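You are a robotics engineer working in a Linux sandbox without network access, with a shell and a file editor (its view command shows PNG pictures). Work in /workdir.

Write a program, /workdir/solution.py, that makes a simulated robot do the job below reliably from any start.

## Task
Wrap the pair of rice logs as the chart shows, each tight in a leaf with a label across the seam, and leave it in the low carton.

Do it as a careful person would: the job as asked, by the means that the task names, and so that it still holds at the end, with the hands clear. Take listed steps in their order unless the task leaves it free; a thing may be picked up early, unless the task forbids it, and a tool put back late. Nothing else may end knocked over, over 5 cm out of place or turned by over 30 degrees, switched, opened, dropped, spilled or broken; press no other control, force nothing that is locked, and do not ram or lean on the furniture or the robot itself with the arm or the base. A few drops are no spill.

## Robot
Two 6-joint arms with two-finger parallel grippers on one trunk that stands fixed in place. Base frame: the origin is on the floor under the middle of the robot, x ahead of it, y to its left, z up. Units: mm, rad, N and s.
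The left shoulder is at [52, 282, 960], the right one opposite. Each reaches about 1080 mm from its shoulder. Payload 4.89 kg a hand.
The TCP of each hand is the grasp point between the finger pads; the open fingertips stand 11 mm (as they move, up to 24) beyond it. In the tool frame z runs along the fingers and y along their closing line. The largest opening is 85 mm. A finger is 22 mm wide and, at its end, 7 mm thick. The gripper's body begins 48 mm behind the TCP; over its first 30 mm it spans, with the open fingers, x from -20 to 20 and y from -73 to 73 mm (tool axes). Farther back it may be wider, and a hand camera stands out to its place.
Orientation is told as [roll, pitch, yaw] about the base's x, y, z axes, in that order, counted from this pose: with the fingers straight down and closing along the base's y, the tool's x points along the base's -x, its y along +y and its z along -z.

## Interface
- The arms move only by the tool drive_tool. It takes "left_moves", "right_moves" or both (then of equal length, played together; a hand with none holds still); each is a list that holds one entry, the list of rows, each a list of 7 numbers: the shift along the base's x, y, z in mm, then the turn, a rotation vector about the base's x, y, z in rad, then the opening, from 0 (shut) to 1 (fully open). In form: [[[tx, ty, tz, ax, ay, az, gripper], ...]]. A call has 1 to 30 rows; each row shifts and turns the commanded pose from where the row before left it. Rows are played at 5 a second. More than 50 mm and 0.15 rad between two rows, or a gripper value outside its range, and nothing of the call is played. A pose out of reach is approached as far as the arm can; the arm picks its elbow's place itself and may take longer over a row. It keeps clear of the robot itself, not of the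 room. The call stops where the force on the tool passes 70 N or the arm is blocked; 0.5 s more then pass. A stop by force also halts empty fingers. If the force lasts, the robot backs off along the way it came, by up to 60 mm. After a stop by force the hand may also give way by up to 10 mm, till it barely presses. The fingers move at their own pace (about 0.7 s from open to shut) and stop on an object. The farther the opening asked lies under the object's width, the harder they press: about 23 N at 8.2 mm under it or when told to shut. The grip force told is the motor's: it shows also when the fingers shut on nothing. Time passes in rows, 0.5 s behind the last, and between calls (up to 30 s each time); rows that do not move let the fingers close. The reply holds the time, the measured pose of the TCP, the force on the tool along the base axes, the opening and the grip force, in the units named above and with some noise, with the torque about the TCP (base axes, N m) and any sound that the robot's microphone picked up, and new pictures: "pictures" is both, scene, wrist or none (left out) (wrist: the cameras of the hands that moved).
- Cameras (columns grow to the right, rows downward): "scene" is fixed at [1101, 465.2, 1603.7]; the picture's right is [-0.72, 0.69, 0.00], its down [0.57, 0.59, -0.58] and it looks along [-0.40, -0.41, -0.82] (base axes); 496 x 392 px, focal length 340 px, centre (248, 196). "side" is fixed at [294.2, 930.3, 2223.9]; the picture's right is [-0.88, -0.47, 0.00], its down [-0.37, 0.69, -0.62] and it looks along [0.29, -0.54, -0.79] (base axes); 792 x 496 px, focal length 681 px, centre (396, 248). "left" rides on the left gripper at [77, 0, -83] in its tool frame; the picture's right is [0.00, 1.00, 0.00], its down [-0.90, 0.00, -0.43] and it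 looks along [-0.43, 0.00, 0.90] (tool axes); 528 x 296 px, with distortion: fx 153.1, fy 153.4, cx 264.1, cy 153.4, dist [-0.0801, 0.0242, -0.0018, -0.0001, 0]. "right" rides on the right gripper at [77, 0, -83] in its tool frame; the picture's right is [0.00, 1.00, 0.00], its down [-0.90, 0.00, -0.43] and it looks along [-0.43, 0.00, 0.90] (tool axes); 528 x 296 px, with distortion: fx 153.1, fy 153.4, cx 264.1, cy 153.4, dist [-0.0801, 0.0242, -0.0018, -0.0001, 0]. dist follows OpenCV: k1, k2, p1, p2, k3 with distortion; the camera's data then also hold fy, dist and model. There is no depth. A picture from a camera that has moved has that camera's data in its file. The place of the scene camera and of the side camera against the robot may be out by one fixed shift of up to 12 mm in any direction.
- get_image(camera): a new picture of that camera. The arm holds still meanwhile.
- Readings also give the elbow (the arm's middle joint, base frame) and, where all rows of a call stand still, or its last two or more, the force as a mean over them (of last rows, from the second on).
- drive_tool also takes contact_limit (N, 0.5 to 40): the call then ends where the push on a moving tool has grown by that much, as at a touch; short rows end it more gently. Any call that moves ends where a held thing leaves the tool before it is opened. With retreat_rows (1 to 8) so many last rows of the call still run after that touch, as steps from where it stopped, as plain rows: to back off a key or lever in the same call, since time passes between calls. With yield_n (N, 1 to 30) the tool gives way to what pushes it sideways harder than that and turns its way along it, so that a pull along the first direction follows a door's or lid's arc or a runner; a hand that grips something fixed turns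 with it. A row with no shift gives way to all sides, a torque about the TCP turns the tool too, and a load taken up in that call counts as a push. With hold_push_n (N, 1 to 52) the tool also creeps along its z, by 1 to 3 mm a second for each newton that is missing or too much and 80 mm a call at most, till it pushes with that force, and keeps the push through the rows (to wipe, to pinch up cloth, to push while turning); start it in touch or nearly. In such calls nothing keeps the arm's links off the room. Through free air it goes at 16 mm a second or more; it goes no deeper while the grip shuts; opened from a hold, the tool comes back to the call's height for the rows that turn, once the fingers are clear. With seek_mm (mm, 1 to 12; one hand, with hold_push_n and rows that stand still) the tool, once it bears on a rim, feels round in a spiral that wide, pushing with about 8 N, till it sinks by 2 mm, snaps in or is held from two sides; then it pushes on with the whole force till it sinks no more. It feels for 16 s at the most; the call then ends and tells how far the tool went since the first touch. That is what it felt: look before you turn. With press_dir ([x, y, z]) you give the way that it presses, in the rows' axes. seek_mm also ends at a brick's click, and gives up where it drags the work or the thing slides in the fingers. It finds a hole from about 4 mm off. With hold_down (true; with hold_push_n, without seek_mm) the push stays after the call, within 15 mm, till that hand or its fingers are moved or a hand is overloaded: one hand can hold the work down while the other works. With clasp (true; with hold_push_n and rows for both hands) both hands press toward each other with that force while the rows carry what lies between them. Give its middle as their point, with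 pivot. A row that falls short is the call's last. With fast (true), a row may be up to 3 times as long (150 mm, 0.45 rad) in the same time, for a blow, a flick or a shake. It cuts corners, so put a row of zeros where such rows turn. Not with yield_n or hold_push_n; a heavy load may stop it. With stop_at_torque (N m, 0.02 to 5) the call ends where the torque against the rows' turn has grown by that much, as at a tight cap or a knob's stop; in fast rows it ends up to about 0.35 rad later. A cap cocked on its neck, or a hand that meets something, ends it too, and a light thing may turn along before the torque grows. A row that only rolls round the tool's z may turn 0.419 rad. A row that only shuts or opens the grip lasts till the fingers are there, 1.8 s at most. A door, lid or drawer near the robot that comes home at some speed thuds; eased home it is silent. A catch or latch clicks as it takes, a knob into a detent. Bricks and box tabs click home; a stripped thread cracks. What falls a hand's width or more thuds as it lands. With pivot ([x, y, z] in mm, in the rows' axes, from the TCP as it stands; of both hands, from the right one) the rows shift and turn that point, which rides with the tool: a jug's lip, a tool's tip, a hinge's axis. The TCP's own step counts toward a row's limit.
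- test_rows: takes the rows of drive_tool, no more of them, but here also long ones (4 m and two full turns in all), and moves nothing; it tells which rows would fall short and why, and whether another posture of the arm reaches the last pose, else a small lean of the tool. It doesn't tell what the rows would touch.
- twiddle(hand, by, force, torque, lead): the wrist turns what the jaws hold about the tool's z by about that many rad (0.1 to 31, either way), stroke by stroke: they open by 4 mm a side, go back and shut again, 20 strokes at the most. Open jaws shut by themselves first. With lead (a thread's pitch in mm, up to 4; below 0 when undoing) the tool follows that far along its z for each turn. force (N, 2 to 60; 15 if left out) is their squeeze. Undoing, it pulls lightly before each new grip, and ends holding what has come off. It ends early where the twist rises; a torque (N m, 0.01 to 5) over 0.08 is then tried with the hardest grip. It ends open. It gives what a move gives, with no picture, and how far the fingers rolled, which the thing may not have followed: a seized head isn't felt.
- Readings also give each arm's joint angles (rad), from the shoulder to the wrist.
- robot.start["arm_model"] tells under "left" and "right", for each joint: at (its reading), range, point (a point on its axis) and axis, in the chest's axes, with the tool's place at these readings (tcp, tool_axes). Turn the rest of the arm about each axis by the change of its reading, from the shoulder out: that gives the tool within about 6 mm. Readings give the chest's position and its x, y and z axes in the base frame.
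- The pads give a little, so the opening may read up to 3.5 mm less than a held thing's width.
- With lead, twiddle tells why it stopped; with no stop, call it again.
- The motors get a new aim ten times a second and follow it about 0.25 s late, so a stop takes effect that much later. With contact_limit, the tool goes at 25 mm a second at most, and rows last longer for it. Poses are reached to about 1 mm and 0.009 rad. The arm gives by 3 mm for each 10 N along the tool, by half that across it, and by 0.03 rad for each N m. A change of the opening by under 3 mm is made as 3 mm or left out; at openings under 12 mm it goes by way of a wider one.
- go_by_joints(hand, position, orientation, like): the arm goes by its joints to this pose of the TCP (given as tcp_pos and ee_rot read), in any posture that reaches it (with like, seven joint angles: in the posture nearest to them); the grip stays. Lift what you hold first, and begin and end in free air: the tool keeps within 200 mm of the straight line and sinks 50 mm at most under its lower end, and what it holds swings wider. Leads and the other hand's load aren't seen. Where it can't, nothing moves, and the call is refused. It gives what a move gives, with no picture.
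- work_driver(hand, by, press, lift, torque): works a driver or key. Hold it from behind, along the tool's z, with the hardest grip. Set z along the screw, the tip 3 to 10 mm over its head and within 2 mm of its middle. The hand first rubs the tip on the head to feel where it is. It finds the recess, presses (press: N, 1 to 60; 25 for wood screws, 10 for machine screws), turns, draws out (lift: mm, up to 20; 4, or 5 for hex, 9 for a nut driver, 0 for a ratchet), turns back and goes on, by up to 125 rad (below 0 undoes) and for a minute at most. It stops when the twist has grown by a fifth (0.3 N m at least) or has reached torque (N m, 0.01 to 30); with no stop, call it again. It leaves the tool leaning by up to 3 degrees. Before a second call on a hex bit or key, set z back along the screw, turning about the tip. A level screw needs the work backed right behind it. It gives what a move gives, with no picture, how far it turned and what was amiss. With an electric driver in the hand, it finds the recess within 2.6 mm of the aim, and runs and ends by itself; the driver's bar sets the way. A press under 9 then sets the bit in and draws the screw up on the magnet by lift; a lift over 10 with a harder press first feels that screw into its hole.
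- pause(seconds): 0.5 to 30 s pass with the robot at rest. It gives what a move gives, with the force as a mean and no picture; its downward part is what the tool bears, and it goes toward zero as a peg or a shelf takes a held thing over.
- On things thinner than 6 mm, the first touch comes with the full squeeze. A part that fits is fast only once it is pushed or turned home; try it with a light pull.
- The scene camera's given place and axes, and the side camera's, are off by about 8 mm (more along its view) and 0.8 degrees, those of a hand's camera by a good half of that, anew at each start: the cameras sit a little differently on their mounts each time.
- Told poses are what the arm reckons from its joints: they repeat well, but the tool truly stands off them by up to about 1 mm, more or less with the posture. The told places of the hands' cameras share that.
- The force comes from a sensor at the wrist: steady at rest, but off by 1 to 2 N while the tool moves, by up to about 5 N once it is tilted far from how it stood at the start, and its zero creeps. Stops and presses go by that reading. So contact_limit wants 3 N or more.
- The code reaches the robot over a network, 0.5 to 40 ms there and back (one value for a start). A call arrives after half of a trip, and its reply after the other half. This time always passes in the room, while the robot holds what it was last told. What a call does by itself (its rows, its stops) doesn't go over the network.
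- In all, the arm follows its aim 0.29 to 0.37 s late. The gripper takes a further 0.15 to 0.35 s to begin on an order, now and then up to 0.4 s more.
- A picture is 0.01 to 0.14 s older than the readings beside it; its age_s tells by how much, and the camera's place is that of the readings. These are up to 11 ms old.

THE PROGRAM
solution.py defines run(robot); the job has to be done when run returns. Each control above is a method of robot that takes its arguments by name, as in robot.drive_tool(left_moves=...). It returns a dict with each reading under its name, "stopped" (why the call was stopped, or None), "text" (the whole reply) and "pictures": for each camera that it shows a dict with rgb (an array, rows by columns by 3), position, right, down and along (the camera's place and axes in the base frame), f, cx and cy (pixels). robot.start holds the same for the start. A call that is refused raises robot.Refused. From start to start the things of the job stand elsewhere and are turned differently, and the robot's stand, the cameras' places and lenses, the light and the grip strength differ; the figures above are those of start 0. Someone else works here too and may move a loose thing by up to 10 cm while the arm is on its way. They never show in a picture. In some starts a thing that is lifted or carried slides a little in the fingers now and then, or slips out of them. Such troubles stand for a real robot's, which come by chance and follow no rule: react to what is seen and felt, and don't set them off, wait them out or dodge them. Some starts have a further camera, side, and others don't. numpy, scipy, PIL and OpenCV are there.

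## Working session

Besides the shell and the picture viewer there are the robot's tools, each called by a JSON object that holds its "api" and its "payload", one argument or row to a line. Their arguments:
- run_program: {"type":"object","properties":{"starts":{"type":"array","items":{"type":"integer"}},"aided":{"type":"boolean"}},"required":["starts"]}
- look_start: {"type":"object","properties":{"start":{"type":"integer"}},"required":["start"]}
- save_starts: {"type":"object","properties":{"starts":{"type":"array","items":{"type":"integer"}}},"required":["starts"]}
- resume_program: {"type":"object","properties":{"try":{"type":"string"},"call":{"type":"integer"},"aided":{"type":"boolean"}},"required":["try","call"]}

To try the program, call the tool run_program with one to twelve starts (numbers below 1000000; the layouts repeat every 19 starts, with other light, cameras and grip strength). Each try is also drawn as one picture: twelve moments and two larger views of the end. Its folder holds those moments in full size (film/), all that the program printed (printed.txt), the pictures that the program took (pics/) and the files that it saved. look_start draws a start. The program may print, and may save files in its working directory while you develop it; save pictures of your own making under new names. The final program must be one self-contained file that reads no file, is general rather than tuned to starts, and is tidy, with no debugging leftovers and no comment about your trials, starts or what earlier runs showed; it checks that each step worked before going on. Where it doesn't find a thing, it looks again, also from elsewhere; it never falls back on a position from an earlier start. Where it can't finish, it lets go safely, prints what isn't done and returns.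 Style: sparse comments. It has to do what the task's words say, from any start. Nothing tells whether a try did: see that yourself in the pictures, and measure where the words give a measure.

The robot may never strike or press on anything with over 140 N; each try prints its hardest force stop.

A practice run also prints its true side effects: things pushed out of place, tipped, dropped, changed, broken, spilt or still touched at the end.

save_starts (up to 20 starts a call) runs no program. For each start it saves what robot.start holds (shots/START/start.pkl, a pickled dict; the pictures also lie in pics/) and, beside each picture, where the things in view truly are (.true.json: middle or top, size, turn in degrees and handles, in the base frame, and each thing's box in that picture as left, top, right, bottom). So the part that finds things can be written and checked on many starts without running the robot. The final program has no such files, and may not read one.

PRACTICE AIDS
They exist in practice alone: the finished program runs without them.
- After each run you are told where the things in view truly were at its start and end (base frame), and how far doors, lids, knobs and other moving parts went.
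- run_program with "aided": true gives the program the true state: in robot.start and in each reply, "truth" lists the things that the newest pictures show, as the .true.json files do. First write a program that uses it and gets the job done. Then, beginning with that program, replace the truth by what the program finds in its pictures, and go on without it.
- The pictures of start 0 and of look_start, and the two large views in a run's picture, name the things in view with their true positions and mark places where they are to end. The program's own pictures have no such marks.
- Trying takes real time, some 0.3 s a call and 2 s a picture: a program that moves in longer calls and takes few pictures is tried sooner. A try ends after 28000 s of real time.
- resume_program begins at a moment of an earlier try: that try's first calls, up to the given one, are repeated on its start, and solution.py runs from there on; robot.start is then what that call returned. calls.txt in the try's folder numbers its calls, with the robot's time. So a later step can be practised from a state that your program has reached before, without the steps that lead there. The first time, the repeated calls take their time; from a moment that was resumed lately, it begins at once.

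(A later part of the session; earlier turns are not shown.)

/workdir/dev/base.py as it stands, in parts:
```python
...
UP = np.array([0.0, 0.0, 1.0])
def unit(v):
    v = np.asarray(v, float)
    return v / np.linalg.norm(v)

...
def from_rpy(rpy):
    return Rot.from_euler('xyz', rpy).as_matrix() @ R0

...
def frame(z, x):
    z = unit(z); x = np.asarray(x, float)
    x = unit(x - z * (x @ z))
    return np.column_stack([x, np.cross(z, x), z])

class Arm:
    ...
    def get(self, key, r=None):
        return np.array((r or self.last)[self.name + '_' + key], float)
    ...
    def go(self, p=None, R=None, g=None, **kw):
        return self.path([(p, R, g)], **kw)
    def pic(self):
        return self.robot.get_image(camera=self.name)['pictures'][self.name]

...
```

{"api": "run_program", "payload": {
  "starts": [0],
  "aided": true
}}

```text
start 0: the program ran to its end; ended at 26 s after 25 calls; force stops 0; side effects: none; picture: runs/002_start0/film.png
truly, at the start (base frame, mm): low carton top [732.0, -216.0, 744.0], turned -65.0 degrees; long banana leaf middle [794.0, 118.0, 765.0], its own corners [[879.0, 146.0, 765.0], [714.0, 159.0, 765.0], [709.0, 89.0, 765.0], [874.0, 77.0, 765.0]], 100% lying open; long banana leaf middle [785.0, -2.0, 765.0], its own corners [[870.0, 27.0, 765.0], [705.0, 39.0, 765.0], [700.0, -30.0, 765.0], [865.0, -43.0, 765.0]], 100% lying open; sticky rice log middle [785.0, 368.0, 760.0], turned 2.0 degrees; sticky rice log middle [855.0, 371.0, 760.0], turned 2.0 degrees; sticky label middle [892.0, -253.0, 834.0], its own corners [[871.0, -263.0, 858.0], [896.0, -276.0, 858.0], [913.0, -243.0, 809.0], [888.0, -230.0, 809.0]], 73% lying open; sticky label middle [941.0, -277.0, 834.0], its own corners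 [[920.0, -288.0, 858.0], [945.0, -300.0, 858.0], [961.0, -267.0, 809.0], [936.0, -254.0, 809.0]], 70% lying open; small blue tray middle [820.0, 370.0, 745.0], turned -88.0 degrees; wrapping board middle [817.0, 56.0, 752.0], turned -94.0 degrees; low carton middle [732.0, -216.0, 760.0], turned -65.0 degrees; wrapping chart middle [1075.0, 243.0, 873.0], turned -90.0 degrees
truly, at the end (base frame, mm): low carton top [732.0, -216.0, 744.0], turned -65.0 degrees; long banana leaf middle [794.0, 118.0, 765.0], its own corners [[879.0, 146.0, 765.0], [714.0, 159.0, 765.0], [709.0, 89.0, 765.0], [874.0, 77.0, 765.0]], 100% lying open; long banana leaf middle [785.0, -2.0, 765.0], its own corners [[870.0, 27.0, 765.0], [705.0, 39.0, 765.0], [700.0, -30.0, 765.0], [865.0, -43.0, 765.0]], 100% lying open; sticky rice log middle [785.0, 368.0, 760.0], turned 2.0 degrees; sticky rice log middle [855.0, 371.0, 760.0], turned 2.0 degrees; sticky label middle [892.0, -253.0, 834.0], its own corners [[871.0, -263.0, 858.0], [896.0, -276.0, 858.0], [913.0, -243.0, 809.0], [888.0, -230.0, 809.0]], 73% lying open; sticky label middle [941.0, -277.0, 834.0], its own corners [[920.0, -288.0, 858.0], [945.0, -300.0, 858.0], [961.0, -267.0, 809.0], [936.0, -254.0, 809.0]], 70% lying open; label holder middle [947.0, -204.0, 791.0], turned -27.0 degrees; low carton middle [732.0, -216.0, 760.0], turned -65.0 degrees; small blue tray middle [820.0, 370.0, 745.0], turned -88.0 degrees; wrapping board middle [817.0, 56.0, 752.0], turned -94.0 degrees; wrapping chart middle [1075.0, 243.0, 873.0], turned -90.0 degrees
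[ 961.25662169  243.         1029.35321763] [ 0.         -0.35908706  0.        ]
t: 1.2
left_tcp_pos: [760.3, 242.9, 1000.0]
left_ee_rot: [0.003, -0.194, -0.002]
left_ft_force: [-0.1, -0.3, 0.0]
left_torque: [0.02, -0.02, 0.01]
left_gripper_width: 85.1
left_gripper_force: 0.0
left_joint angles: [0.066, 0.471, 0.0, 1.412, 2.075, 1.587, 0.063]
left_elbow: [251.9, 400.1, 1339.0]
right_tcp_pos: [560.3, -245.5, 1100.2]
right_ee_rot: [0.0, 0.002, -0.002]
right_ft_force: [-0.1, 0.1, -0.1]
right_torque: [-0.04, -0.02, -0.01]
right_gripper_width: 85.1
right_gripper_force: 0.1
right_joint angles: [0.08, 0.056, 0.0, 1.623, 1.677, 1.571, 0.082]
right_elbow: [83.0, -410.9, 1384.0]
left joints allow a turn about the tool's z of: [2.967, -2.967]
chest position: [-0.1, -0.0, 960.0]
chest axes: [[1.0, 0.0, 0.0001], [0.0, 1.0, 0.0001], [-0.0001, -0.0001, 1.0]]
t: 22.9
left_tcp_pos: [659.5, 300.4, 999.9]
left_ee_rot: [0.003, -0.002, 0.005]
left_ft_force: [-0.4, -0.2, -0.1]
left_torque: [0.02, -0.05, 0.0]
left_gripper_width: 85.1
left_gripper_force: 0.2
left_joint angles: [-0.023, 0.297, 0.0, 1.597, 1.897, 1.574, -0.017]
left_elbow: [185.0, 416.0, 1366.1]
right_tcp_pos: [879.7, -339.5, 860.2]
right_ee_rot: [-0.003, -0.801, 1.003]
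right_ft_force: [-0.8, -0.8, -2.1]
right_torque: [0.3, -0.2, -0.05]
right_gripper_width: 85.1
right_gripper_force: 0.1
right_joint angles: [-0.274, 0.834, 0.0, 1.412, 2.541, 0.813, -1.161]
right_elbow: [364.9, -498.9, 1245.1]
right joints allow a turn about the tool's z of: [4.189, -1.92]
chest position: [0.0, 0.1, 960.0]
chest axes: [[1.0, 0.0, 0.0], [0.0, 1.0, 0.0], [0.0, 0.0, 1.0]]
```

```bash
cd /workdir; ls runs/002_start0 runs/002_start0/*/; cat runs/002_start0/calls.txt | head -8; cat > dev/mont.py <<'EOF'
import sys, cv2, glob, numpy as np
# usage: mont.py out scale cols files...
out, sc, cols = sys.argv[1], float(sys.argv[2]), int(sys.argv[3])
ims=[]
for f in sys.argv[4:]:
    crop=None
    if ':' in f:
        f,c=f.split(':'); crop=list(map(int,c.split(',')))
    im=cv2.imread(f)
    if crop: im=im[crop[1]:crop[3],crop[0]:crop[2]]
    im=cv2.resize(im,None,fx=sc,fy=sc,interpolation=cv2.INTER_CUBIC)
    cv2.putText(im,'/'.join(f.split('/')[-3::2]),(4,14),0,0.45,(0,0,255),1)
    ims.append(im)
h=max(i.shape[0] for i in ims); w=max(i.shape[1] for i in ims)
ims=[cv2.copyMakeBorder(i,0,h-i.shape[0]+2,0,w-i.shape[1]+2,0) for i in ims]
while len(ims)%cols: ims.append(np.zeros_like(ims[0]))
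cv2.imwrite(out,np.vstack([np.hstack(ims[i:i+cols]) for i in range(0,len(ims),cols)]))
EOF
ls runs/002_start0/pics/*.png
```

```text
runs/002_start0:
calls.txt
film
film.png
pics
printed.txt
solution.py

runs/002_start0/film/:
00_0s.png
01_0s.png
02_7s.png
03_7s.png
04_13s.png
05_13s.png
06_18s.png
07_18s.png
08_26s.png
09_26s.png
10_26s.png
11_26s.png

runs/002_start0/pics/:
000_left.json
000_left.png
000_right.json
000_right.png
000_scene.json
000_scene.png
000_side.json
000_side.png
002_left.json
002_left.png
004_left.json
004_left.png
006_left.json
006_left.png
008_left.json
008_left.png
012_left.json
012_left.png
014_left.json
014_left.png
018_right.json
018_right.png
020_right.json
020_right.png
023_right.json
023_right.png
025_right.json
025_right.png
027_right.json
027_right.png
1 1.2 s drive_tool
2 1.2 s get_image
3 2.6 s drive_tool
4 2.6 s get_image
5 3.6 s drive_tool
6 3.6 s get_image
7 5.0 s drive_tool
8 5.0 s get_image
runs/002_start0/pics/000_left.png
runs/002_start0/pics/000_right.png
runs/002_start0/pics/000_scene.png
runs/002_start0/pics/000_side.png
runs/002_start0/pics/002_left.png
runs/002_start0/pics/004_left.png
runs/002_start0/pics/006_left.png
runs/002_start0/pics/008_left.png
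runs/002_start0/pics/012_left.png
runs/002_start0/pics/014_left.png
runs/002_start0/pics/018_right.png
runs/002_start0/pics/020_right.png
runs/002_start0/pics/023_right.png
runs/002_start0/pics/025_right.png
runs/002_start0/pics/027_right.png
```

View /workdir/runs/002_start0/film.png

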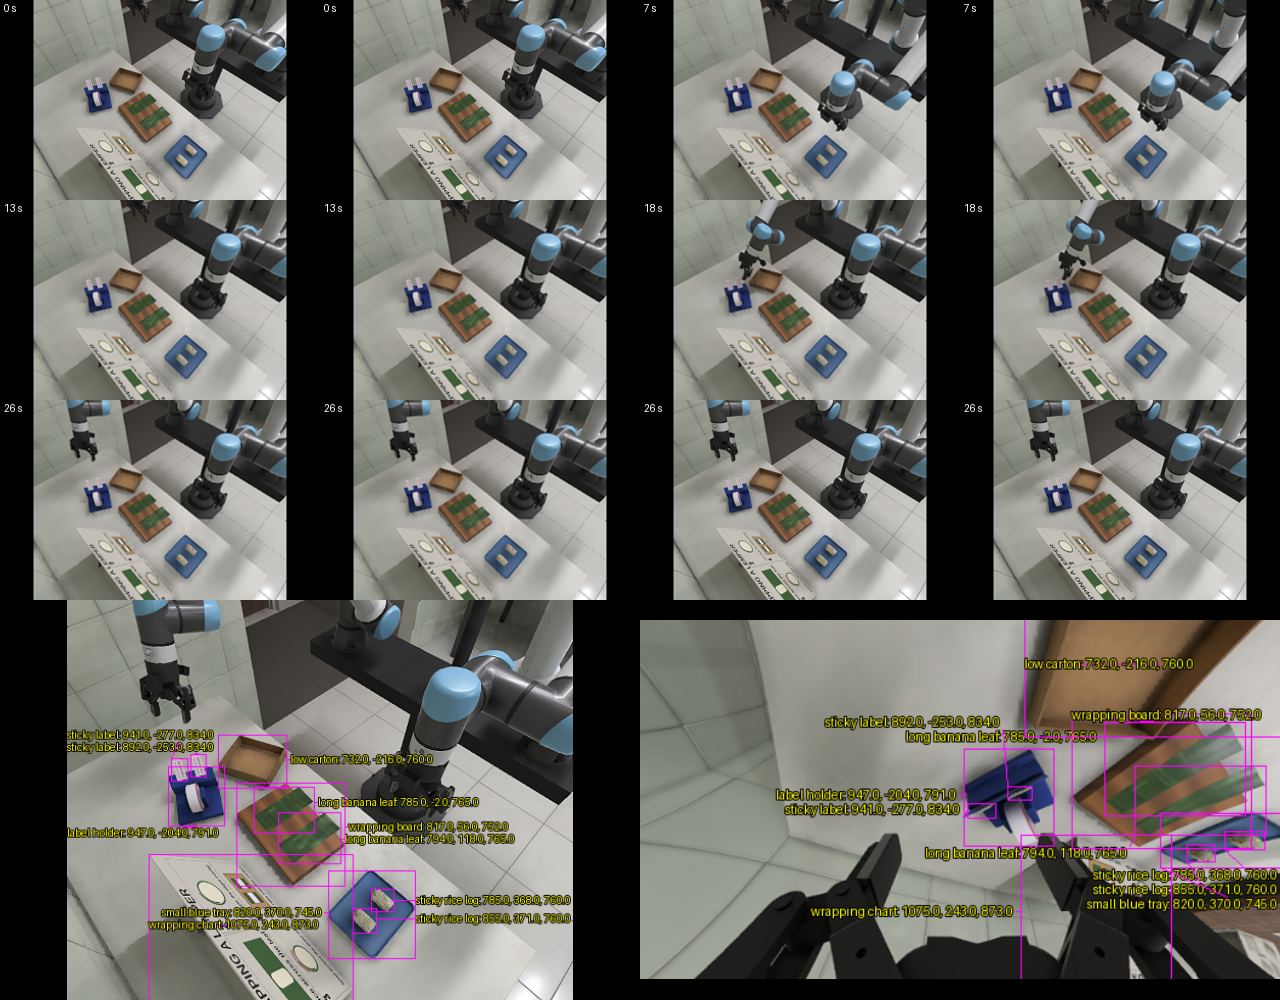

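```bash
cd /workdir; P=runs/002_start0/pics; python3 dev/mont.py tmp/a.png 1.6 2 $P/002_left.png $P/004_left.png $P/006_left.png $P/008_left.png $P/012_left.png $P/014_left.png; python3 dev/mont.py tmp/b.png 2.5 2 $P/018_right.png:130,40,430,240 $P/020_right.png:130,40,430,240 $P/023_right.png:130,40,430,240 $P/025_right.png:130,40,430,240 $P/027_right.png:130,40,430,240
```

```text
(no output)
```

View /workdir/tmp/a.png

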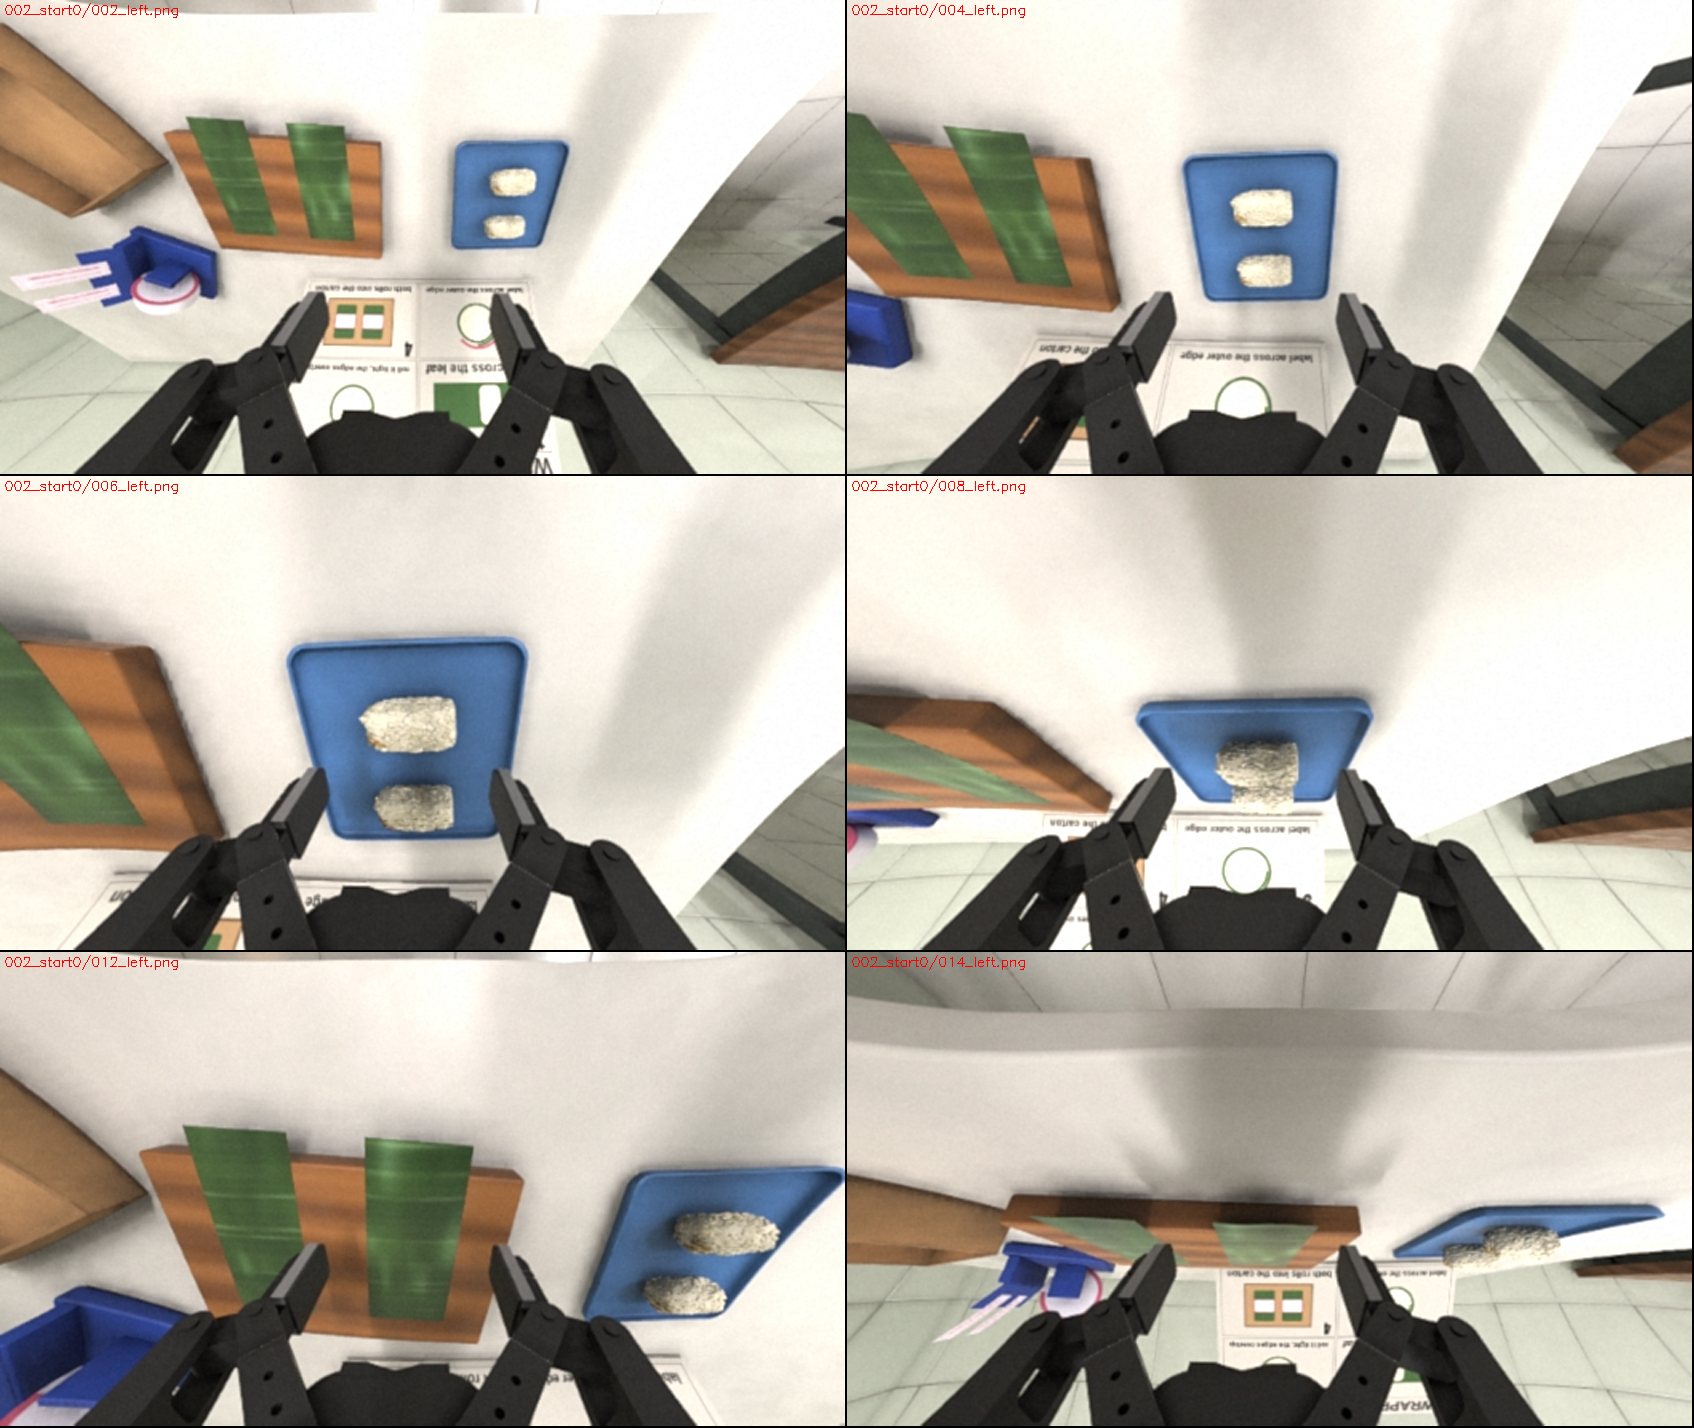

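View /workdir/tmp/b.png

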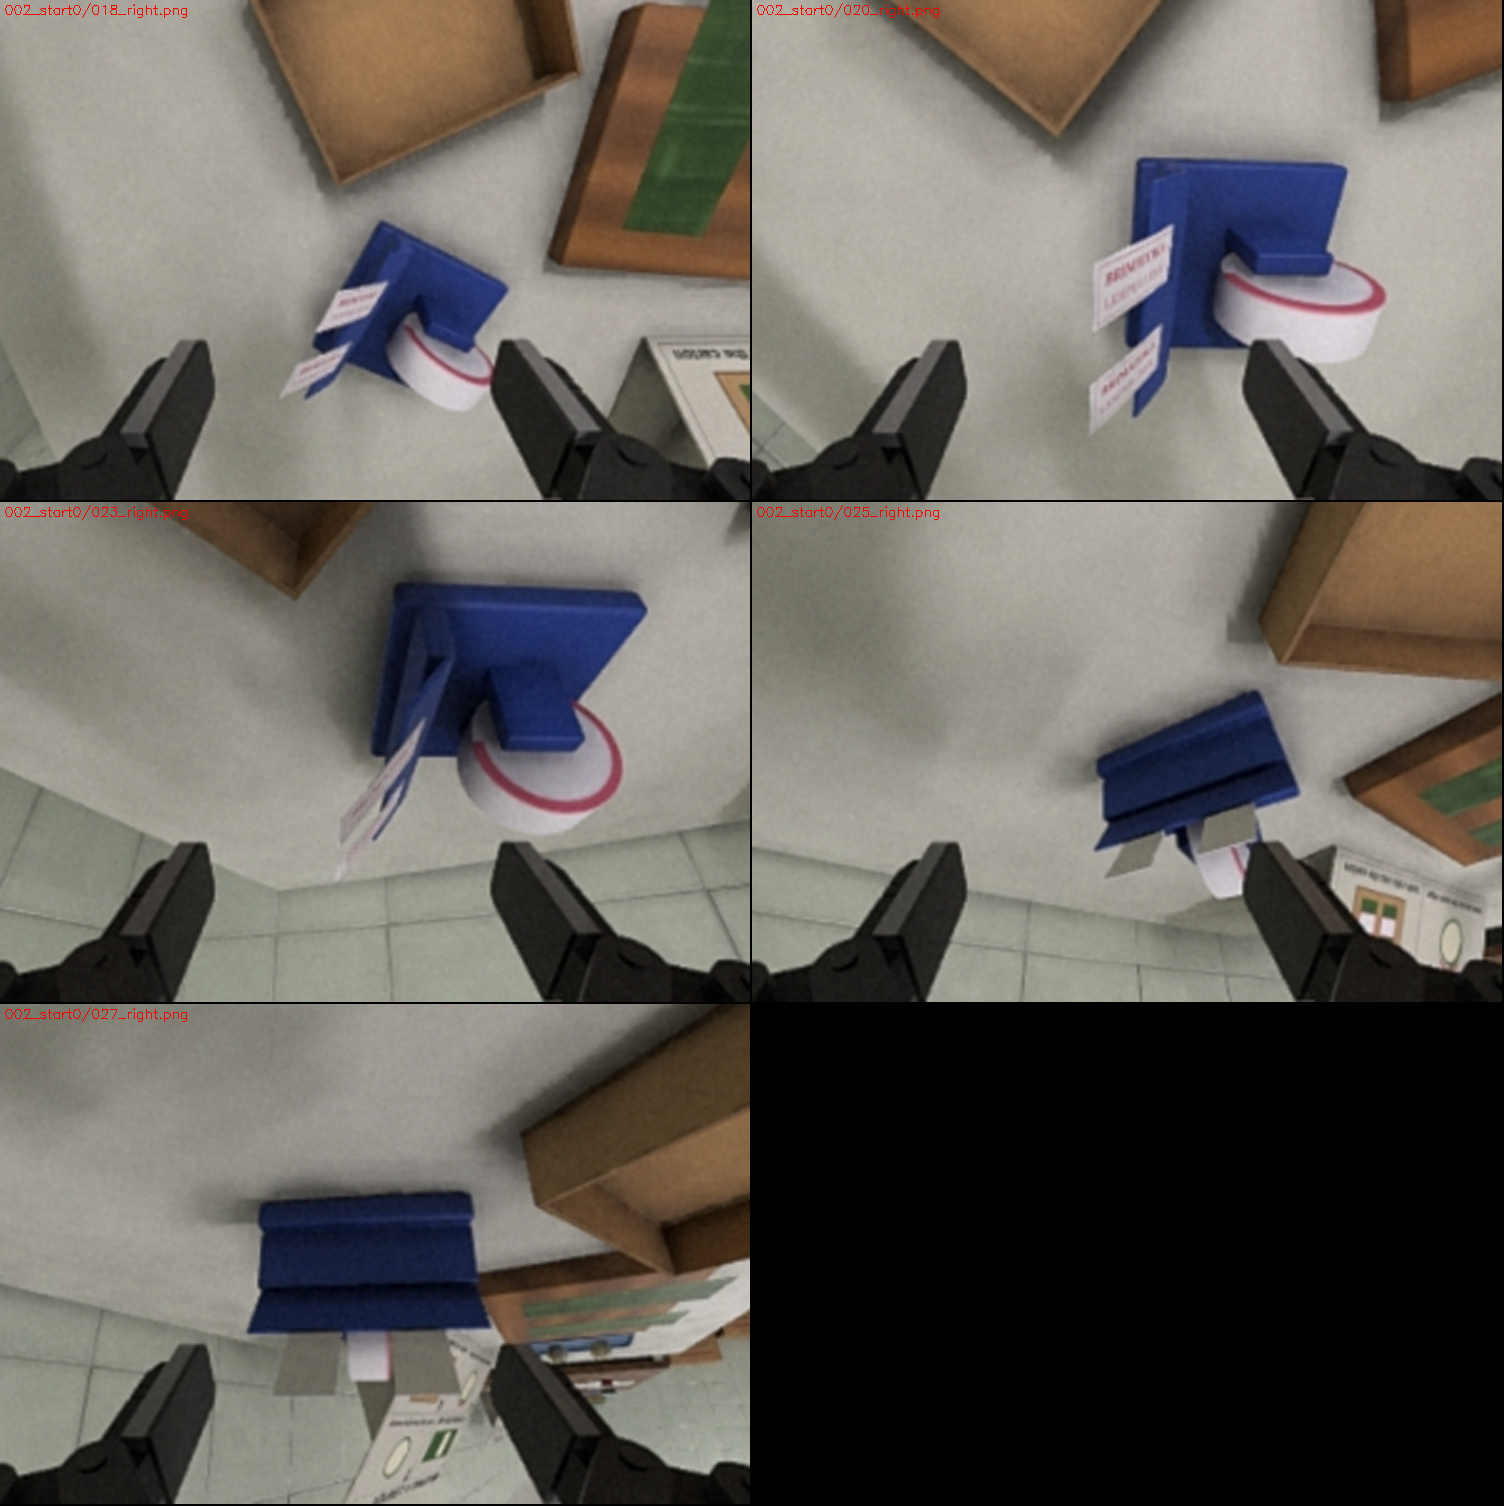

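```bash
cd /workdir; cat >> dev/base.py <<'EOF'

def truth(r, name):
    return [t for t in r.get('truth', []) if name in t['name'] and 'centre' in t]

def show(a, tag='', r=None):
    r = r or a.last
    print(tag, 't', r['t'], 'p', a.get('tcp_pos', r), 'F', a.get('ft_force', r), 'w', a.get('gripper_width', r), 'gf', a.get('gripper_force', r), r.get('stopped') or '')

def dump(robot, cam, names=('leaf', 'log', 'label')):
    r = robot.get_image(camera=cam)
    for n in names:
        for t in truth(r, n):
            print('   ', {k: v for k, v in t.items() if k not in ('box', 'corners')})
    return r
EOF
cat > dev/e2.py <<'EOF'
def run(robot):
    L, Rr = Arm(robot, 'left'), Arm(robot, 'right')
    R = from_rpy([0, 0, np.radians(2)])
    L.go([785, 368, 850], R, 70/85)
    r = L.go([785, 368, 769], R, step=20); show(L)
    L.pic()
    for w in (62, 60, 59, 58, 57, 56, 55):
        L.go(g=68/85); L.go(g=w/85); 
        r = L.last = robot.pause(seconds=0.6); show(L, w)
        if L.get('gripper_force') > 4: break
    print(r['text'])
    L.pic()
    L.go([785, 368, 830], step=15); L.last = robot.pause(seconds=0.6); show(L)
    dump(robot, 'left')
    R = from_rpy([0, 0, np.radians(-4.5)])
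    L.go([780, 119, 830], R)
    L.go([780, 119, 795], step=15); show(L)
    for i in range(6):
        L.go(L.p - [0, 0, 1.5]); L.last = robot.pause(seconds=0.5); show(L)
        if L.get('ft_force')[2] > 3.0: break
    dump(robot, 'left')
    L.go(L.p + [0, 0, 40], step=8); show(L)
    dump(robot, 'left')
    dump(robot, 'scene')
EOF
cat dev/base.py dev/e2.py > solution.py
```

```text
(no output)
```

{"api": "run_program", "payload": {
  "starts": [0],
  "aided": true
}}

```text
start 0: the program ran to its end; ended at 47 s after 46 calls; force stops 0; side effects: wr rice is still touched; picture: runs/003_start0/film.png
truly, at the start (base frame, mm): low carton top [732.0, -216.0, 744.0], turned -65.0 degrees; long banana leaf middle [794.0, 118.0, 765.0], its own corners [[879.0, 146.0, 765.0], [714.0, 159.0, 765.0], [709.0, 89.0, 765.0], [874.0, 77.0, 765.0]], 100% lying open; long banana leaf middle [785.0, -2.0, 765.0], its own corners [[870.0, 27.0, 765.0], [705.0, 39.0, 765.0], [700.0, -30.0, 765.0], [865.0, -43.0, 765.0]], 100% lying open; sticky rice log middle [785.0, 368.0, 760.0], turned 2.0 degrees; sticky rice log middle [855.0, 371.0, 760.0], turned 2.0 degrees; sticky label middle [892.0, -253.0, 834.0], its own corners [[871.0, -263.0, 858.0], [896.0, -276.0, 858.0], [913.0, -243.0, 809.0], [888.0, -230.0, 809.0]], 73% lying open; sticky label middle [941.0, -277.0, 834.0], its own corners [[920.0, -288.0, 858.0], [945.0, -300.0, 858.0], [961.0, -267.0, 809.0], [936.0, -254.0, 809.0]], 70% lying open; small blue tray middle [820.0, 370.0, 745.0], turned -88.0 degrees; wrapping board middle [817.0, 56.0, 752.0], turned -94.0 degrees; low carton middle [732.0, -216.0, 760.0], turned -65.0 degrees; wrapping chart middle [1075.0, 243.0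, 873.0], turned -90.0 degrees
truly, at the end (base frame, mm): low carton top [732.0, -216.0, 744.0], turned -65.0 degrees; long banana leaf middle [794.0, 118.0, 765.0], its own corners [[879.0, 146.0, 765.0], [714.0, 159.0, 765.0], [709.0, 89.0, 765.0], [874.0, 77.0, 765.0]], 100% lying open; long banana leaf middle [785.0, -2.0, 765.0], its own corners [[870.0, 27.0, 765.0], [705.0, 39.0, 765.0], [700.0, -30.0, 765.0], [865.0, -43.0, 765.0]], 100% lying open; sticky rice log middle [780.0, 119.0, 820.0], turned -4.0 degrees; sticky rice log middle [855.0, 371.0, 760.0], turned 2.0 degrees; sticky label middle [892.0, -253.0, 834.0], its own corners [[871.0, -263.0, 858.0], [896.0, -276.0, 858.0], [913.0, -243.0, 809.0], [888.0, -230.0, 809.0]], 73% lying open; sticky label middle [941.0, -277.0, 834.0], its own corners [[920.0, -288.0, 858.0], [945.0, -300.0, 858.0], [961.0, -267.0, 809.0], [936.0, -254.0, 809.0]], 70% lying open; wrapping board middle [817.0, 56.0, 752.0], turned -94.0 degrees; small blue tray middle [820.0, 370.0, 745.0], turned -88.0 degrees; wrapping chart middle [1075.0, 243.0, 873.0], turned -90.0 degrees; low carton middle [732.0, -216.0, 760.0], turned -65.0 degrees; label holder middle [947.0, -204.0, 791.0], turned -27.0 degrees
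18.0, 765.0], 'top_z': 766.0, 'own_corners': [[879.0, 146.0, 765.0], [714.0, 159.0, 765.0], [709.0, 89.0, 765.0], [874.0, 77.0, 765.0]], 'lies_open': 1.0}
    {'name': 'long banana leaf', 'centre': [785.0, -2.0, 765.0], 'top_z': 766.0, 'own_corners': [[870.0, 27.0, 765.0], [705.0, 39.0, 765.0], [700.0, -30.0, 765.0], [865.0, -43.0, 765.0]], 'lies_open': 1.0}
    {'name': 'sticky rice log', 'centre': [780.0, 119.0, 820.0], 'size': [33.0, 58.0, 33.0], 'yaw': -4.0, 'tilt': 0, 'foot_top_z': [804.0, 837.0]}
    {'name': 'sticky rice log', 'centre': [855.0, 371.0, 760.0], 'size': [33.0, 58.0, 33.0], 'yaw': 2.0, 'tilt': 0, 'foot_top_z': [744.0, 777.0]}
    {'name': 'sticky label', 'centre': [892.0, -253.0, 834.0], 'top_z': 858.0, 'own_corners': [[871.0, -263.0, 858.0], [896.0, -276.0, 858.0], [913.0, -243.0, 809.0], [888.0, -230.0, 809.0]], 'lies_open': 0.73}
    {'name': 'sticky label', 'centre': [941.0, -277.0, 834.0], 'top_z': 858.0, 'own_corners': [[920.0, -288.0, 858.0], [945.0, -300.0, 858.0], [961.0, -267.0, 809.0], [936.0, -254.0, 809.0]], 'lies_open': 0.7}
    {'name': 'label holder', 'centre': [947.0, -204.0, 791.0], 'size': [128.0, 127.0, 102.0], 'yaw': -27.0, 'tilt': 0, 'foot_top_z': [740.0, 842.0]}
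    {'name': 'long banana leaf', 'centre': [794.0, 118.0, 765.0], 'top_z': 766.0, 'own_corners': [[879.0, 146.0, 765.0], [714.0, 159.0, 765.0], [709.0, 89.0, 765.0], [874.0, 77.0, 765.0]], 'lies_open': 1.0}
    {'name': 'long banana leaf', 'centre': [785.0, -2.0, 765.0], 'top_z': 766.0, 'own_corners': [[870.0, 27.0, 765.0], [705.0, 39.0, 765.0], [700.0, -30.0, 765.0], [865.0, -43.0, 765.0]], 'lies_open': 1.0}
    {'name': 'sticky rice log', 'centre': [780.0, 119.0, 820.0], 'size': [33.0, 58.0, 33.0], 'yaw': -4.0, 'tilt': 0, 'foot_top_z': [804.0, 837.0]}
    {'name': 'sticky rice log', 'centre': [855.0, 371.0, 760.0], 'size': [33.0, 58.0, 33.0], 'yaw': 2.0, 'tilt': 0, 'foot_top_z': [744.0, 777.0]}
    {'name': 'sticky label', 'centre': [892.0, -253.0, 834.0], 'top_z': 858.0, 'own_corners': [[871.0, -263.0, 858.0], [896.0, -276.0, 858.0], [913.0, -243.0, 809.0], [888.0, -230.0, 809.0]], 'lies_open': 0.73}
    {'name': 'sticky label', 'centre': [941.0, -277.0, 834.0], 'top_z': 858.0, 'own_corners': [[920.0, -288.0, 858.0], [945.0, -300.0, 858.0], [961.0, -267.0, 809.0], [936.0, -254.0, 809.0]], 'lies_open': 0.7}
    {'name': 'label holder', 'centre': [947.0, -204.0, 791.0], 'size': [128.0, 127.0, 102.0], 'yaw': -27.0, 'tilt': 0, 'foot_top_z': [740.0, 842.0]}
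```

```bash
cd /workdir; cut -c1-170 runs/003_start0/printed.txt | grep -v "name':" | grep -v "^right_"; P=runs/003_start0/pics; ls $P/*.png; python3 dev/mont.py tmp/a.png 2 2 $(ls $P/*_left.png | tail -n +2 | sed 's/$/:100,60,430,260/')
```

```text
 t 3.4 p [785.1 368.2 768.9] F [-0.5 -0.1  0.2] w 70.3 gf 0.0 
62 t 7.1 p [785.2 368.2 768.7] F [-0.4  0.2  0.3] w 62.4 gf 0.1 
60 t 10.3 p [785.2 368.2 768.7] F [-0.4  0.2  0. ] w 60.4 gf 0.1 
59 t 13.8 p [785.2 368.2 768.7] F [-0.4  0.2  0.1] w 59.1 gf 0.0 
58 t 17.2 p [785.2 368.2 768.7] F [-0.6  0.2 -0.1] w 58.4 gf 0.1 
57 t 20.7 p [785.2 368.2 768.7] F [-0.4  0.4  0.4] w 57.8 gf 0.4 
56 t 24.0 p [785.1 368.2 769.1] F [-0.5  0.1  0.2] w 57.8 gf 2.5 
55 t 27.4 p [785.1 368.2 769.3] F [-0.4  0.3  0.8] w 56.8 gf 2.3 
t: 27.4
left_tcp_pos: [785.1, 368.2, 769.3]
left_ee_rot: [0.002, 0.0, 0.035]
left_ft_force: [-0.4, 0.3, 0.8]
left_mean force: [-0.36, 0.2, 0.65]
left_torque: [-0.04, -0.07, 0.0]
left_gripper_width: 56.8
left_gripper_force: 2.3
left_joint angles: [-0.113, 0.806, 0.0, 1.431, 2.238, 1.573, -0.079]
left_elbow: [366.1, 447.9, 1254.3]
chest position: [0.0, 0.1, 960.0]
chest axes: [[1.0, 0.0, 0.0], [0.0, 1.0, 0.0], [0.0, 0.0, 1.0]]
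 t 30.1 p [784.8 368.  829.8] F [-0.1 -0.3 -0.4] w 56.8 gf 2.5 
 t 34.8 p [780.2 119.2 795.3] F [ 0.   0.4 -0.4] w 56.8 gf 2.6 
 t 36.5 p [780.2 119.3 794.1] F [ 0.1  0.  -0.2] w 56.8 gf 1.7 
 t 38.3 p [780.3 119.1 791.8] F [-0.2  0.2  0. ] w 56.8 gf 2.4 
 t 40.1 p [780.3 119.2 790.7] F [-0.2  0.3  0.2] w 56.8 gf 3.1 
 t 41.9 p [780.3 119.1 790.4] F [-0.2  0.6  2.6] w 56.8 gf 2.6 
 t 43.7 p [780.4 119.3 788.3] F [0.1 1.6 2.3] w 56.8 gf 3.2 
 t 45.5 p [780.7 119.7 787.8] F [0.3 1.9 3.9] w 57.1 gf 3.3 
 t 47.1 p [780.5 118.6 826.1] F [-0.3  0.  -1. ] w 56.8 gf 2.6 
runs/003_start0/pics/000_left.png
runs/003_start0/pics/000_right.png
runs/003_start0/pics/000_scene.png
runs/003_start0/pics/000_side.png
runs/003_start0/pics/003_left.png
runs/003_start0/pics/029_left.png
runs/003_start0/pics/033_left.png
runs/003_start0/pics/051_left.png
runs/003_start0/pics/053_left.png
runs/003_start0/pics/054_scene.png
```

View /workdir/tmp/a.png

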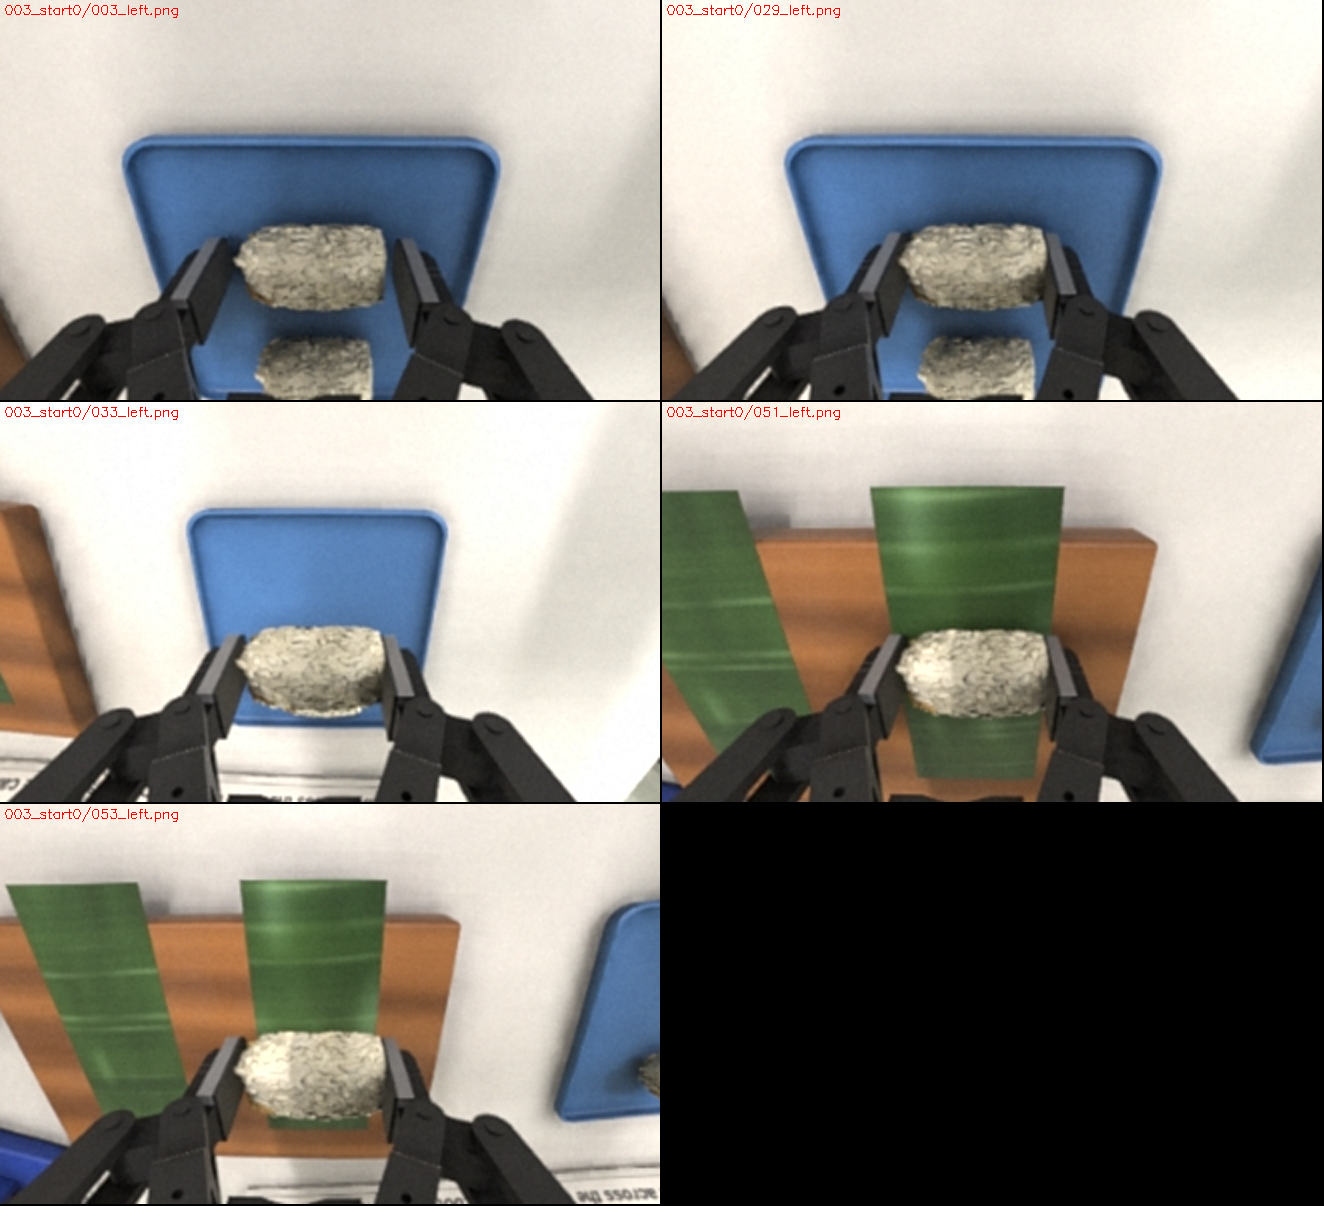

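```bash
cd /workdir; cat >> dev/base.py <<'EOF'

def tip_len(w):
    return 11 + np.sqrt(57.5 ** 2 - (w / 2 - 5.5) ** 2) - 44

class Leaf:
    """u: along the leaf away from the robot, v: to the left, origin: middle of near edge, on the board's top."""
    def __init__(self, t):
        c = np.array(t['own_corners'])
        self.u = unit((c[0] + c[3] - c[1] - c[2]) * [1, 1, 0])
        self.v = np.cross(UP, self.u)
        self.o = (c[1] + c[2]) / 2; self.o[2] = 765.0
        self.yaw = np.arctan2(self.u[1], self.u[0])
    def P(self, a, b=0.0, h=0.0):
        return self.o + a * self.u + b * self.v + h * UP
    def loc(self, p):
        d = np.asarray(p) - self.o
        return np.array([d @ self.u, d @ self.v, d[2]]).round(1)
    def Rp(self, tilt, side=1):
        """closing along u; tilt (deg) > 0: fingers point away from the robot; side: camera on +v or -v"""
        t = np.radians(tilt)
        return frame(self.u * np.sin(t) - UP * np.cos(t), self.v * side)
    def Re(self, tilt=0):
        t = np.radians(tilt)
        return frame(self.u * np.sin(t) - UP * np.cos(t), -self.u - UP * 0.01)

def at_tip(p, R, w=0):
    return np.asarray(p, float) - R[:, 2] * tip_len(w)

def report(robot, cam, lf, tag=''):
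    r = robot.get_image(camera=cam)
    s = ''
    for t in truth(r, 'leaf'):
        if abs(lf.loc(t['centre'])[1]) < 55:
            s += ' leaf ' + ' '.join(str(lf.loc(c)) for c in t['own_corners']) + ' top %.0f' % (t['top_z'] - 765)
    for t in truth(r, 'log'):
        if abs(lf.loc(t['centre'])[1]) < 55:
            s += ' log %s yaw %.0f' % (lf.loc(t['centre']), t['yaw'] - np.degrees(lf.yaw))
    for t in truth(r, 'label'):
        if 'own_corners' in t and abs(lf.loc(t['centre'])[1]) < 55:
            s += ' label ' + ' '.join(str(lf.loc(c)) for c in t['own_corners'])
    print(tag, s)
    return r
EOF
cat > dev/e3.py <<'EOF'
def run(robot):
    L, Rr = Arm(robot, 'left'), Arm(robot, 'right')
    lf = Leaf(max(truth(robot.start, 'leaf'), key=lambda t: t['centre'][1]))
    R = from_rpy([0, 0, np.radians(2)])
    L.go([785, 368, 850], R, 70/85)
    L.go([785, 368, 769], R, step=20)
    L.go(g=55/85)
    L.go([785, 368, 830], step=15)
    L.go(lf.P(80, 0, 60), lf.Re())
    L.go(lf.P(80, 0, 25.5), step=10)
    L.go(g=70/85)
    L.go(lf.P(80, 0, 100), step=20)
    z = lf.v * np.sin(0.75) - UP * np.cos(0.75)
    Ro = frame(z, -lf.v)
    Rr.go(lf.P(70, -150, 150), Ro)
    Rr.go(lf.P(70, -60, 62), Ro, step=20); show(Rr)
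    report(robot, 'right', lf, 'placed')
    R = lf.Rp(45, 1)
    L.go(at_tip(lf.P(-40, 0, 60), R), R, 22/85)
    L.go(at_tip(lf.P(-15, 0, 0), R), R, step=15); show(L)
    L.go(at_tip(lf.P(8, 0, -3), R), R, step=8); show(L)
    report(robot, 'right', lf, 'before pinch'); L.pic()
    L.go(g=0); show(L)
    report(robot, 'right', lf, 'pinch'); L.pic()
    for a, h, t in ((22, 30, 45), (45, 55, 20), (80, 62, 0), (105, 45, -10)):
        R = lf.Rp(t, 1)
        L.go(at_tip(lf.P(a, 0, h), R), R, step=8); show(L)
        report(robot, 'right', lf, 'lift')
    L.go(g=20/85)
    report(robot, 'right', lf, 'open')
    L.go(L.p + [0, 0, 60], step=15)
    report(robot, 'right', lf, 'away')
    robot.pause(seconds=3)
    report(robot, 'right', lf, 'later')
EOF
cat dev/base.py dev/e3.py > solution.py
```

```text
(no output)
```

{"api": "run_program", "payload": {
  "starts": [0],
  "aided": true
}}

```text
start 0: the program ran to its end; ended at 37 s after 33 calls; force stops 0; side effects: none; picture: runs/004_start0/film.png
truly, at the start (base frame, mm): low carton top [732.0, -216.0, 744.0], turned -65.0 degrees; long banana leaf middle [794.0, 118.0, 765.0], its own corners [[879.0, 146.0, 765.0], [714.0, 159.0, 765.0], [709.0, 89.0, 765.0], [874.0, 77.0, 765.0]], 100% lying open; long banana leaf middle [785.0, -2.0, 765.0], its own corners [[870.0, 27.0, 765.0], [705.0, 39.0, 765.0], [700.0, -30.0, 765.0], [865.0, -43.0, 765.0]], 100% lying open; sticky rice log middle [785.0, 368.0, 760.0], turned 2.0 degrees; sticky rice log middle [855.0, 371.0, 760.0], turned 2.0 degrees; sticky label middle [892.0, -253.0, 834.0], its own corners [[871.0, -263.0, 858.0], [896.0, -276.0, 858.0], [913.0, -243.0, 809.0], [888.0, -230.0, 809.0]], 73% lying open; sticky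 label middle [941.0, -277.0, 834.0], its own corners [[920.0, -288.0, 858.0], [945.0, -300.0, 858.0], [961.0, -267.0, 809.0], [936.0, -254.0, 809.0]], 70% lying open; small blue tray middle [820.0, 370.0, 745.0], turned -88.0 degrees; wrapping board middle [817.0, 56.0, 752.0], turned -94.0 degrees; low carton middle [732.0, -216.0, 760.0], turned -65.0 degrees; wrapping chart middle [1075.0, 243.0, 873.0], turned -90.0 degrees
truly, at the end (base frame, mm): low carton top [732.0, -216.0, 744.0], turned -65.0 degrees; long banana leaf middle [792.0, 118.0, 765.0], its own corners [[877.0, 147.0, 765.0], [712.0, 159.0, 765.0], [707.0, 89.0, 767.0], [871.0, 77.0, 765.0]], 100% lying open; long banana leaf middle [785.0, -2.0, 765.0], its own corners [[870.0, 27.0, 765.0], [705.0, 39.0, 765.0], [700.0, -30.0, 765.0], [865.0, -43.0, 765.0]], 100% lying open; sticky rice log middle [802.0, 117.0, 782.0], turned -4.0 degrees; sticky rice log middle [855.0, 371.0, 760.0], turned 2.0 degrees; sticky label middle [892.0, -253.0, 834.0], its own corners [[871.0, -263.0, 858.0], [896.0, -276.0, 858.0], [913.0, -243.0, 809.0], [888.0, -230.0, 809.0]], 73% lying open; sticky label middle [941.0, -277.0, 834.0], its own corners [[920.0, -288.0, 858.0], [945.0, -300.0, 858.0], [961.0, -267.0, 809.0], [936.0, -254.0, 809.0]], 70% lying open; wrapping board middle [817.0, 56.0, 752.0], turned -94.0 degrees; wrapping chart middle [1075.0, 243.0, 873.0], turned -90.0 degrees; low carton middle [732.0, -216.0, 760.0], turned -65.0 degrees; small blue tray middle [820.0, 370.0, 745.0], turned -88.0 degrees; label holder middle [947.0, -204.0, 791.0], turned -27.0 degrees
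 t 17.2 p [777.4  59.4 827. ] F [-1.  -0.8 -1.8] w 85.1 gf 0.1 
placed  leaf [165.4  34.6   0. ] [-0.2 35.1  0. ] [  0.2 -35.1   0. ] [165.6 -34.6   0. ] top 1 log [78.7 -0.1 17. ] yaw 0
 t 22.0 p [679.6 126.3 781.8] F [ 0.8  0.8 -1.1] w 22.4 gf 0.1 
 t 23.2 p [702.5 124.1 779. ] F [ 1.2  0.9 -1.3] w 22.4 gf 0.1 
before pinch  leaf [165.4  34.6   0. ] [-0.2 35.1  0. ] [  0.2 -35.1   0. ] [165.6 -34.6   0. ] top 1 log [78.7 -0.1 17. ] yaw 0
 t 24.6 p [702.4 124.1 779. ] F [ 1.1  0.9 -1.1] w 1.7 gf 23.0 
pinch  leaf [163.3  35.4   0. ] [-0.2 35.1  0. ] [ -0.9 -34.2   0. ] [162.6 -34.8   0. ] top 3 log [76.7 -0.2 17. ] yaw 0
 t 26.2 p [716.9 123.5 812. ] F [ 0.5  1.1 -1.4] w 1.7 gf 22.8 
lift  leaf [163.3  35.4   0. ] [14.9 35.2 33. ] [ 14.1 -34.   33. ] [162.6 -34.8   0. ] top 36 log [76.7 -0.2 17. ] yaw 0
 t 28.0 p [747.6 120.8 842.7] F [ 0.4  0.2 -0.8] w 1.7 gf 23.0 
lift  leaf [163.3  35.4   0. ] [43.  35.3 63. ] [ 43.3 -34.8  63. ] [162.6 -34.8   0. ] top 63 log [77.7 -0.1 17. ] yaw 0
 t 29.8 p [790.9 117.7 851.3] F [-0.2 -0.2 -0.1] w 1.7 gf 22.3 
lift  leaf [163.3  35.4   0. ] [80.1 35.1 70. ] [ 80.3 -34.   70. ] [162.6 -34.8   0. ] top 70 log [81.7  0.2 18. ] yaw 0
 t 31.4 p [819.5 116.1 833.5] F [-0.8 -0.1  0.3] w 1.7 gf 22.7 
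lift  leaf [163.3  35.4   0. ] [107.1  36.2  52. ] [107.4 -34.   52. ] [162.6 -34.8   0. ] top 52 log [90.8 -0.1 17. ] yaw 0
open  leaf [163.3  35.4   0. ] [94.  36.2 47. ] [ 93.3 -34.   48. ] [162.6 -34.8   0. ] top 48 log [90.8 -0.1 17. ] yaw 0
away  leaf [163.3  35.4   0. ] [-2.1 34.9  0. ] [ -1.8 -35.2   2. ] [162.6 -34.8   0. ] top 2 log [90.8 -0.1 17. ] yaw 0
later  leaf [163.3  35.4   0. ] [-2.1 34.9  0. ] [ -1.8 -35.2   2. ] [162.6 -34.8   0. ] top 2 log [90.8 -0.1 17. ] yaw 0
```

```bash
cd /workdir; cat > dev/side.sh <<'EOF'
#!/bin/bash
# usage: side.sh run cam crop scale cols [skip] [count]
P=$(ls -d runs/$1_*)/pics
python3 dev/mont.py tmp/a.png $4 $5 $(ls $P/*_$2.png | tail -n +${6:-2} | head -n ${7:-100} | sed "s/\$/:$3/")
python3 -c "
import cv2,sys
im=cv2.imread('tmp/a.png'); print(im.shape)"
EOF
chmod +x dev/side.sh; dev/side.sh 004 right 130,60,400,250 1.6 3
```

```text
(1224, 1302, 3)
```

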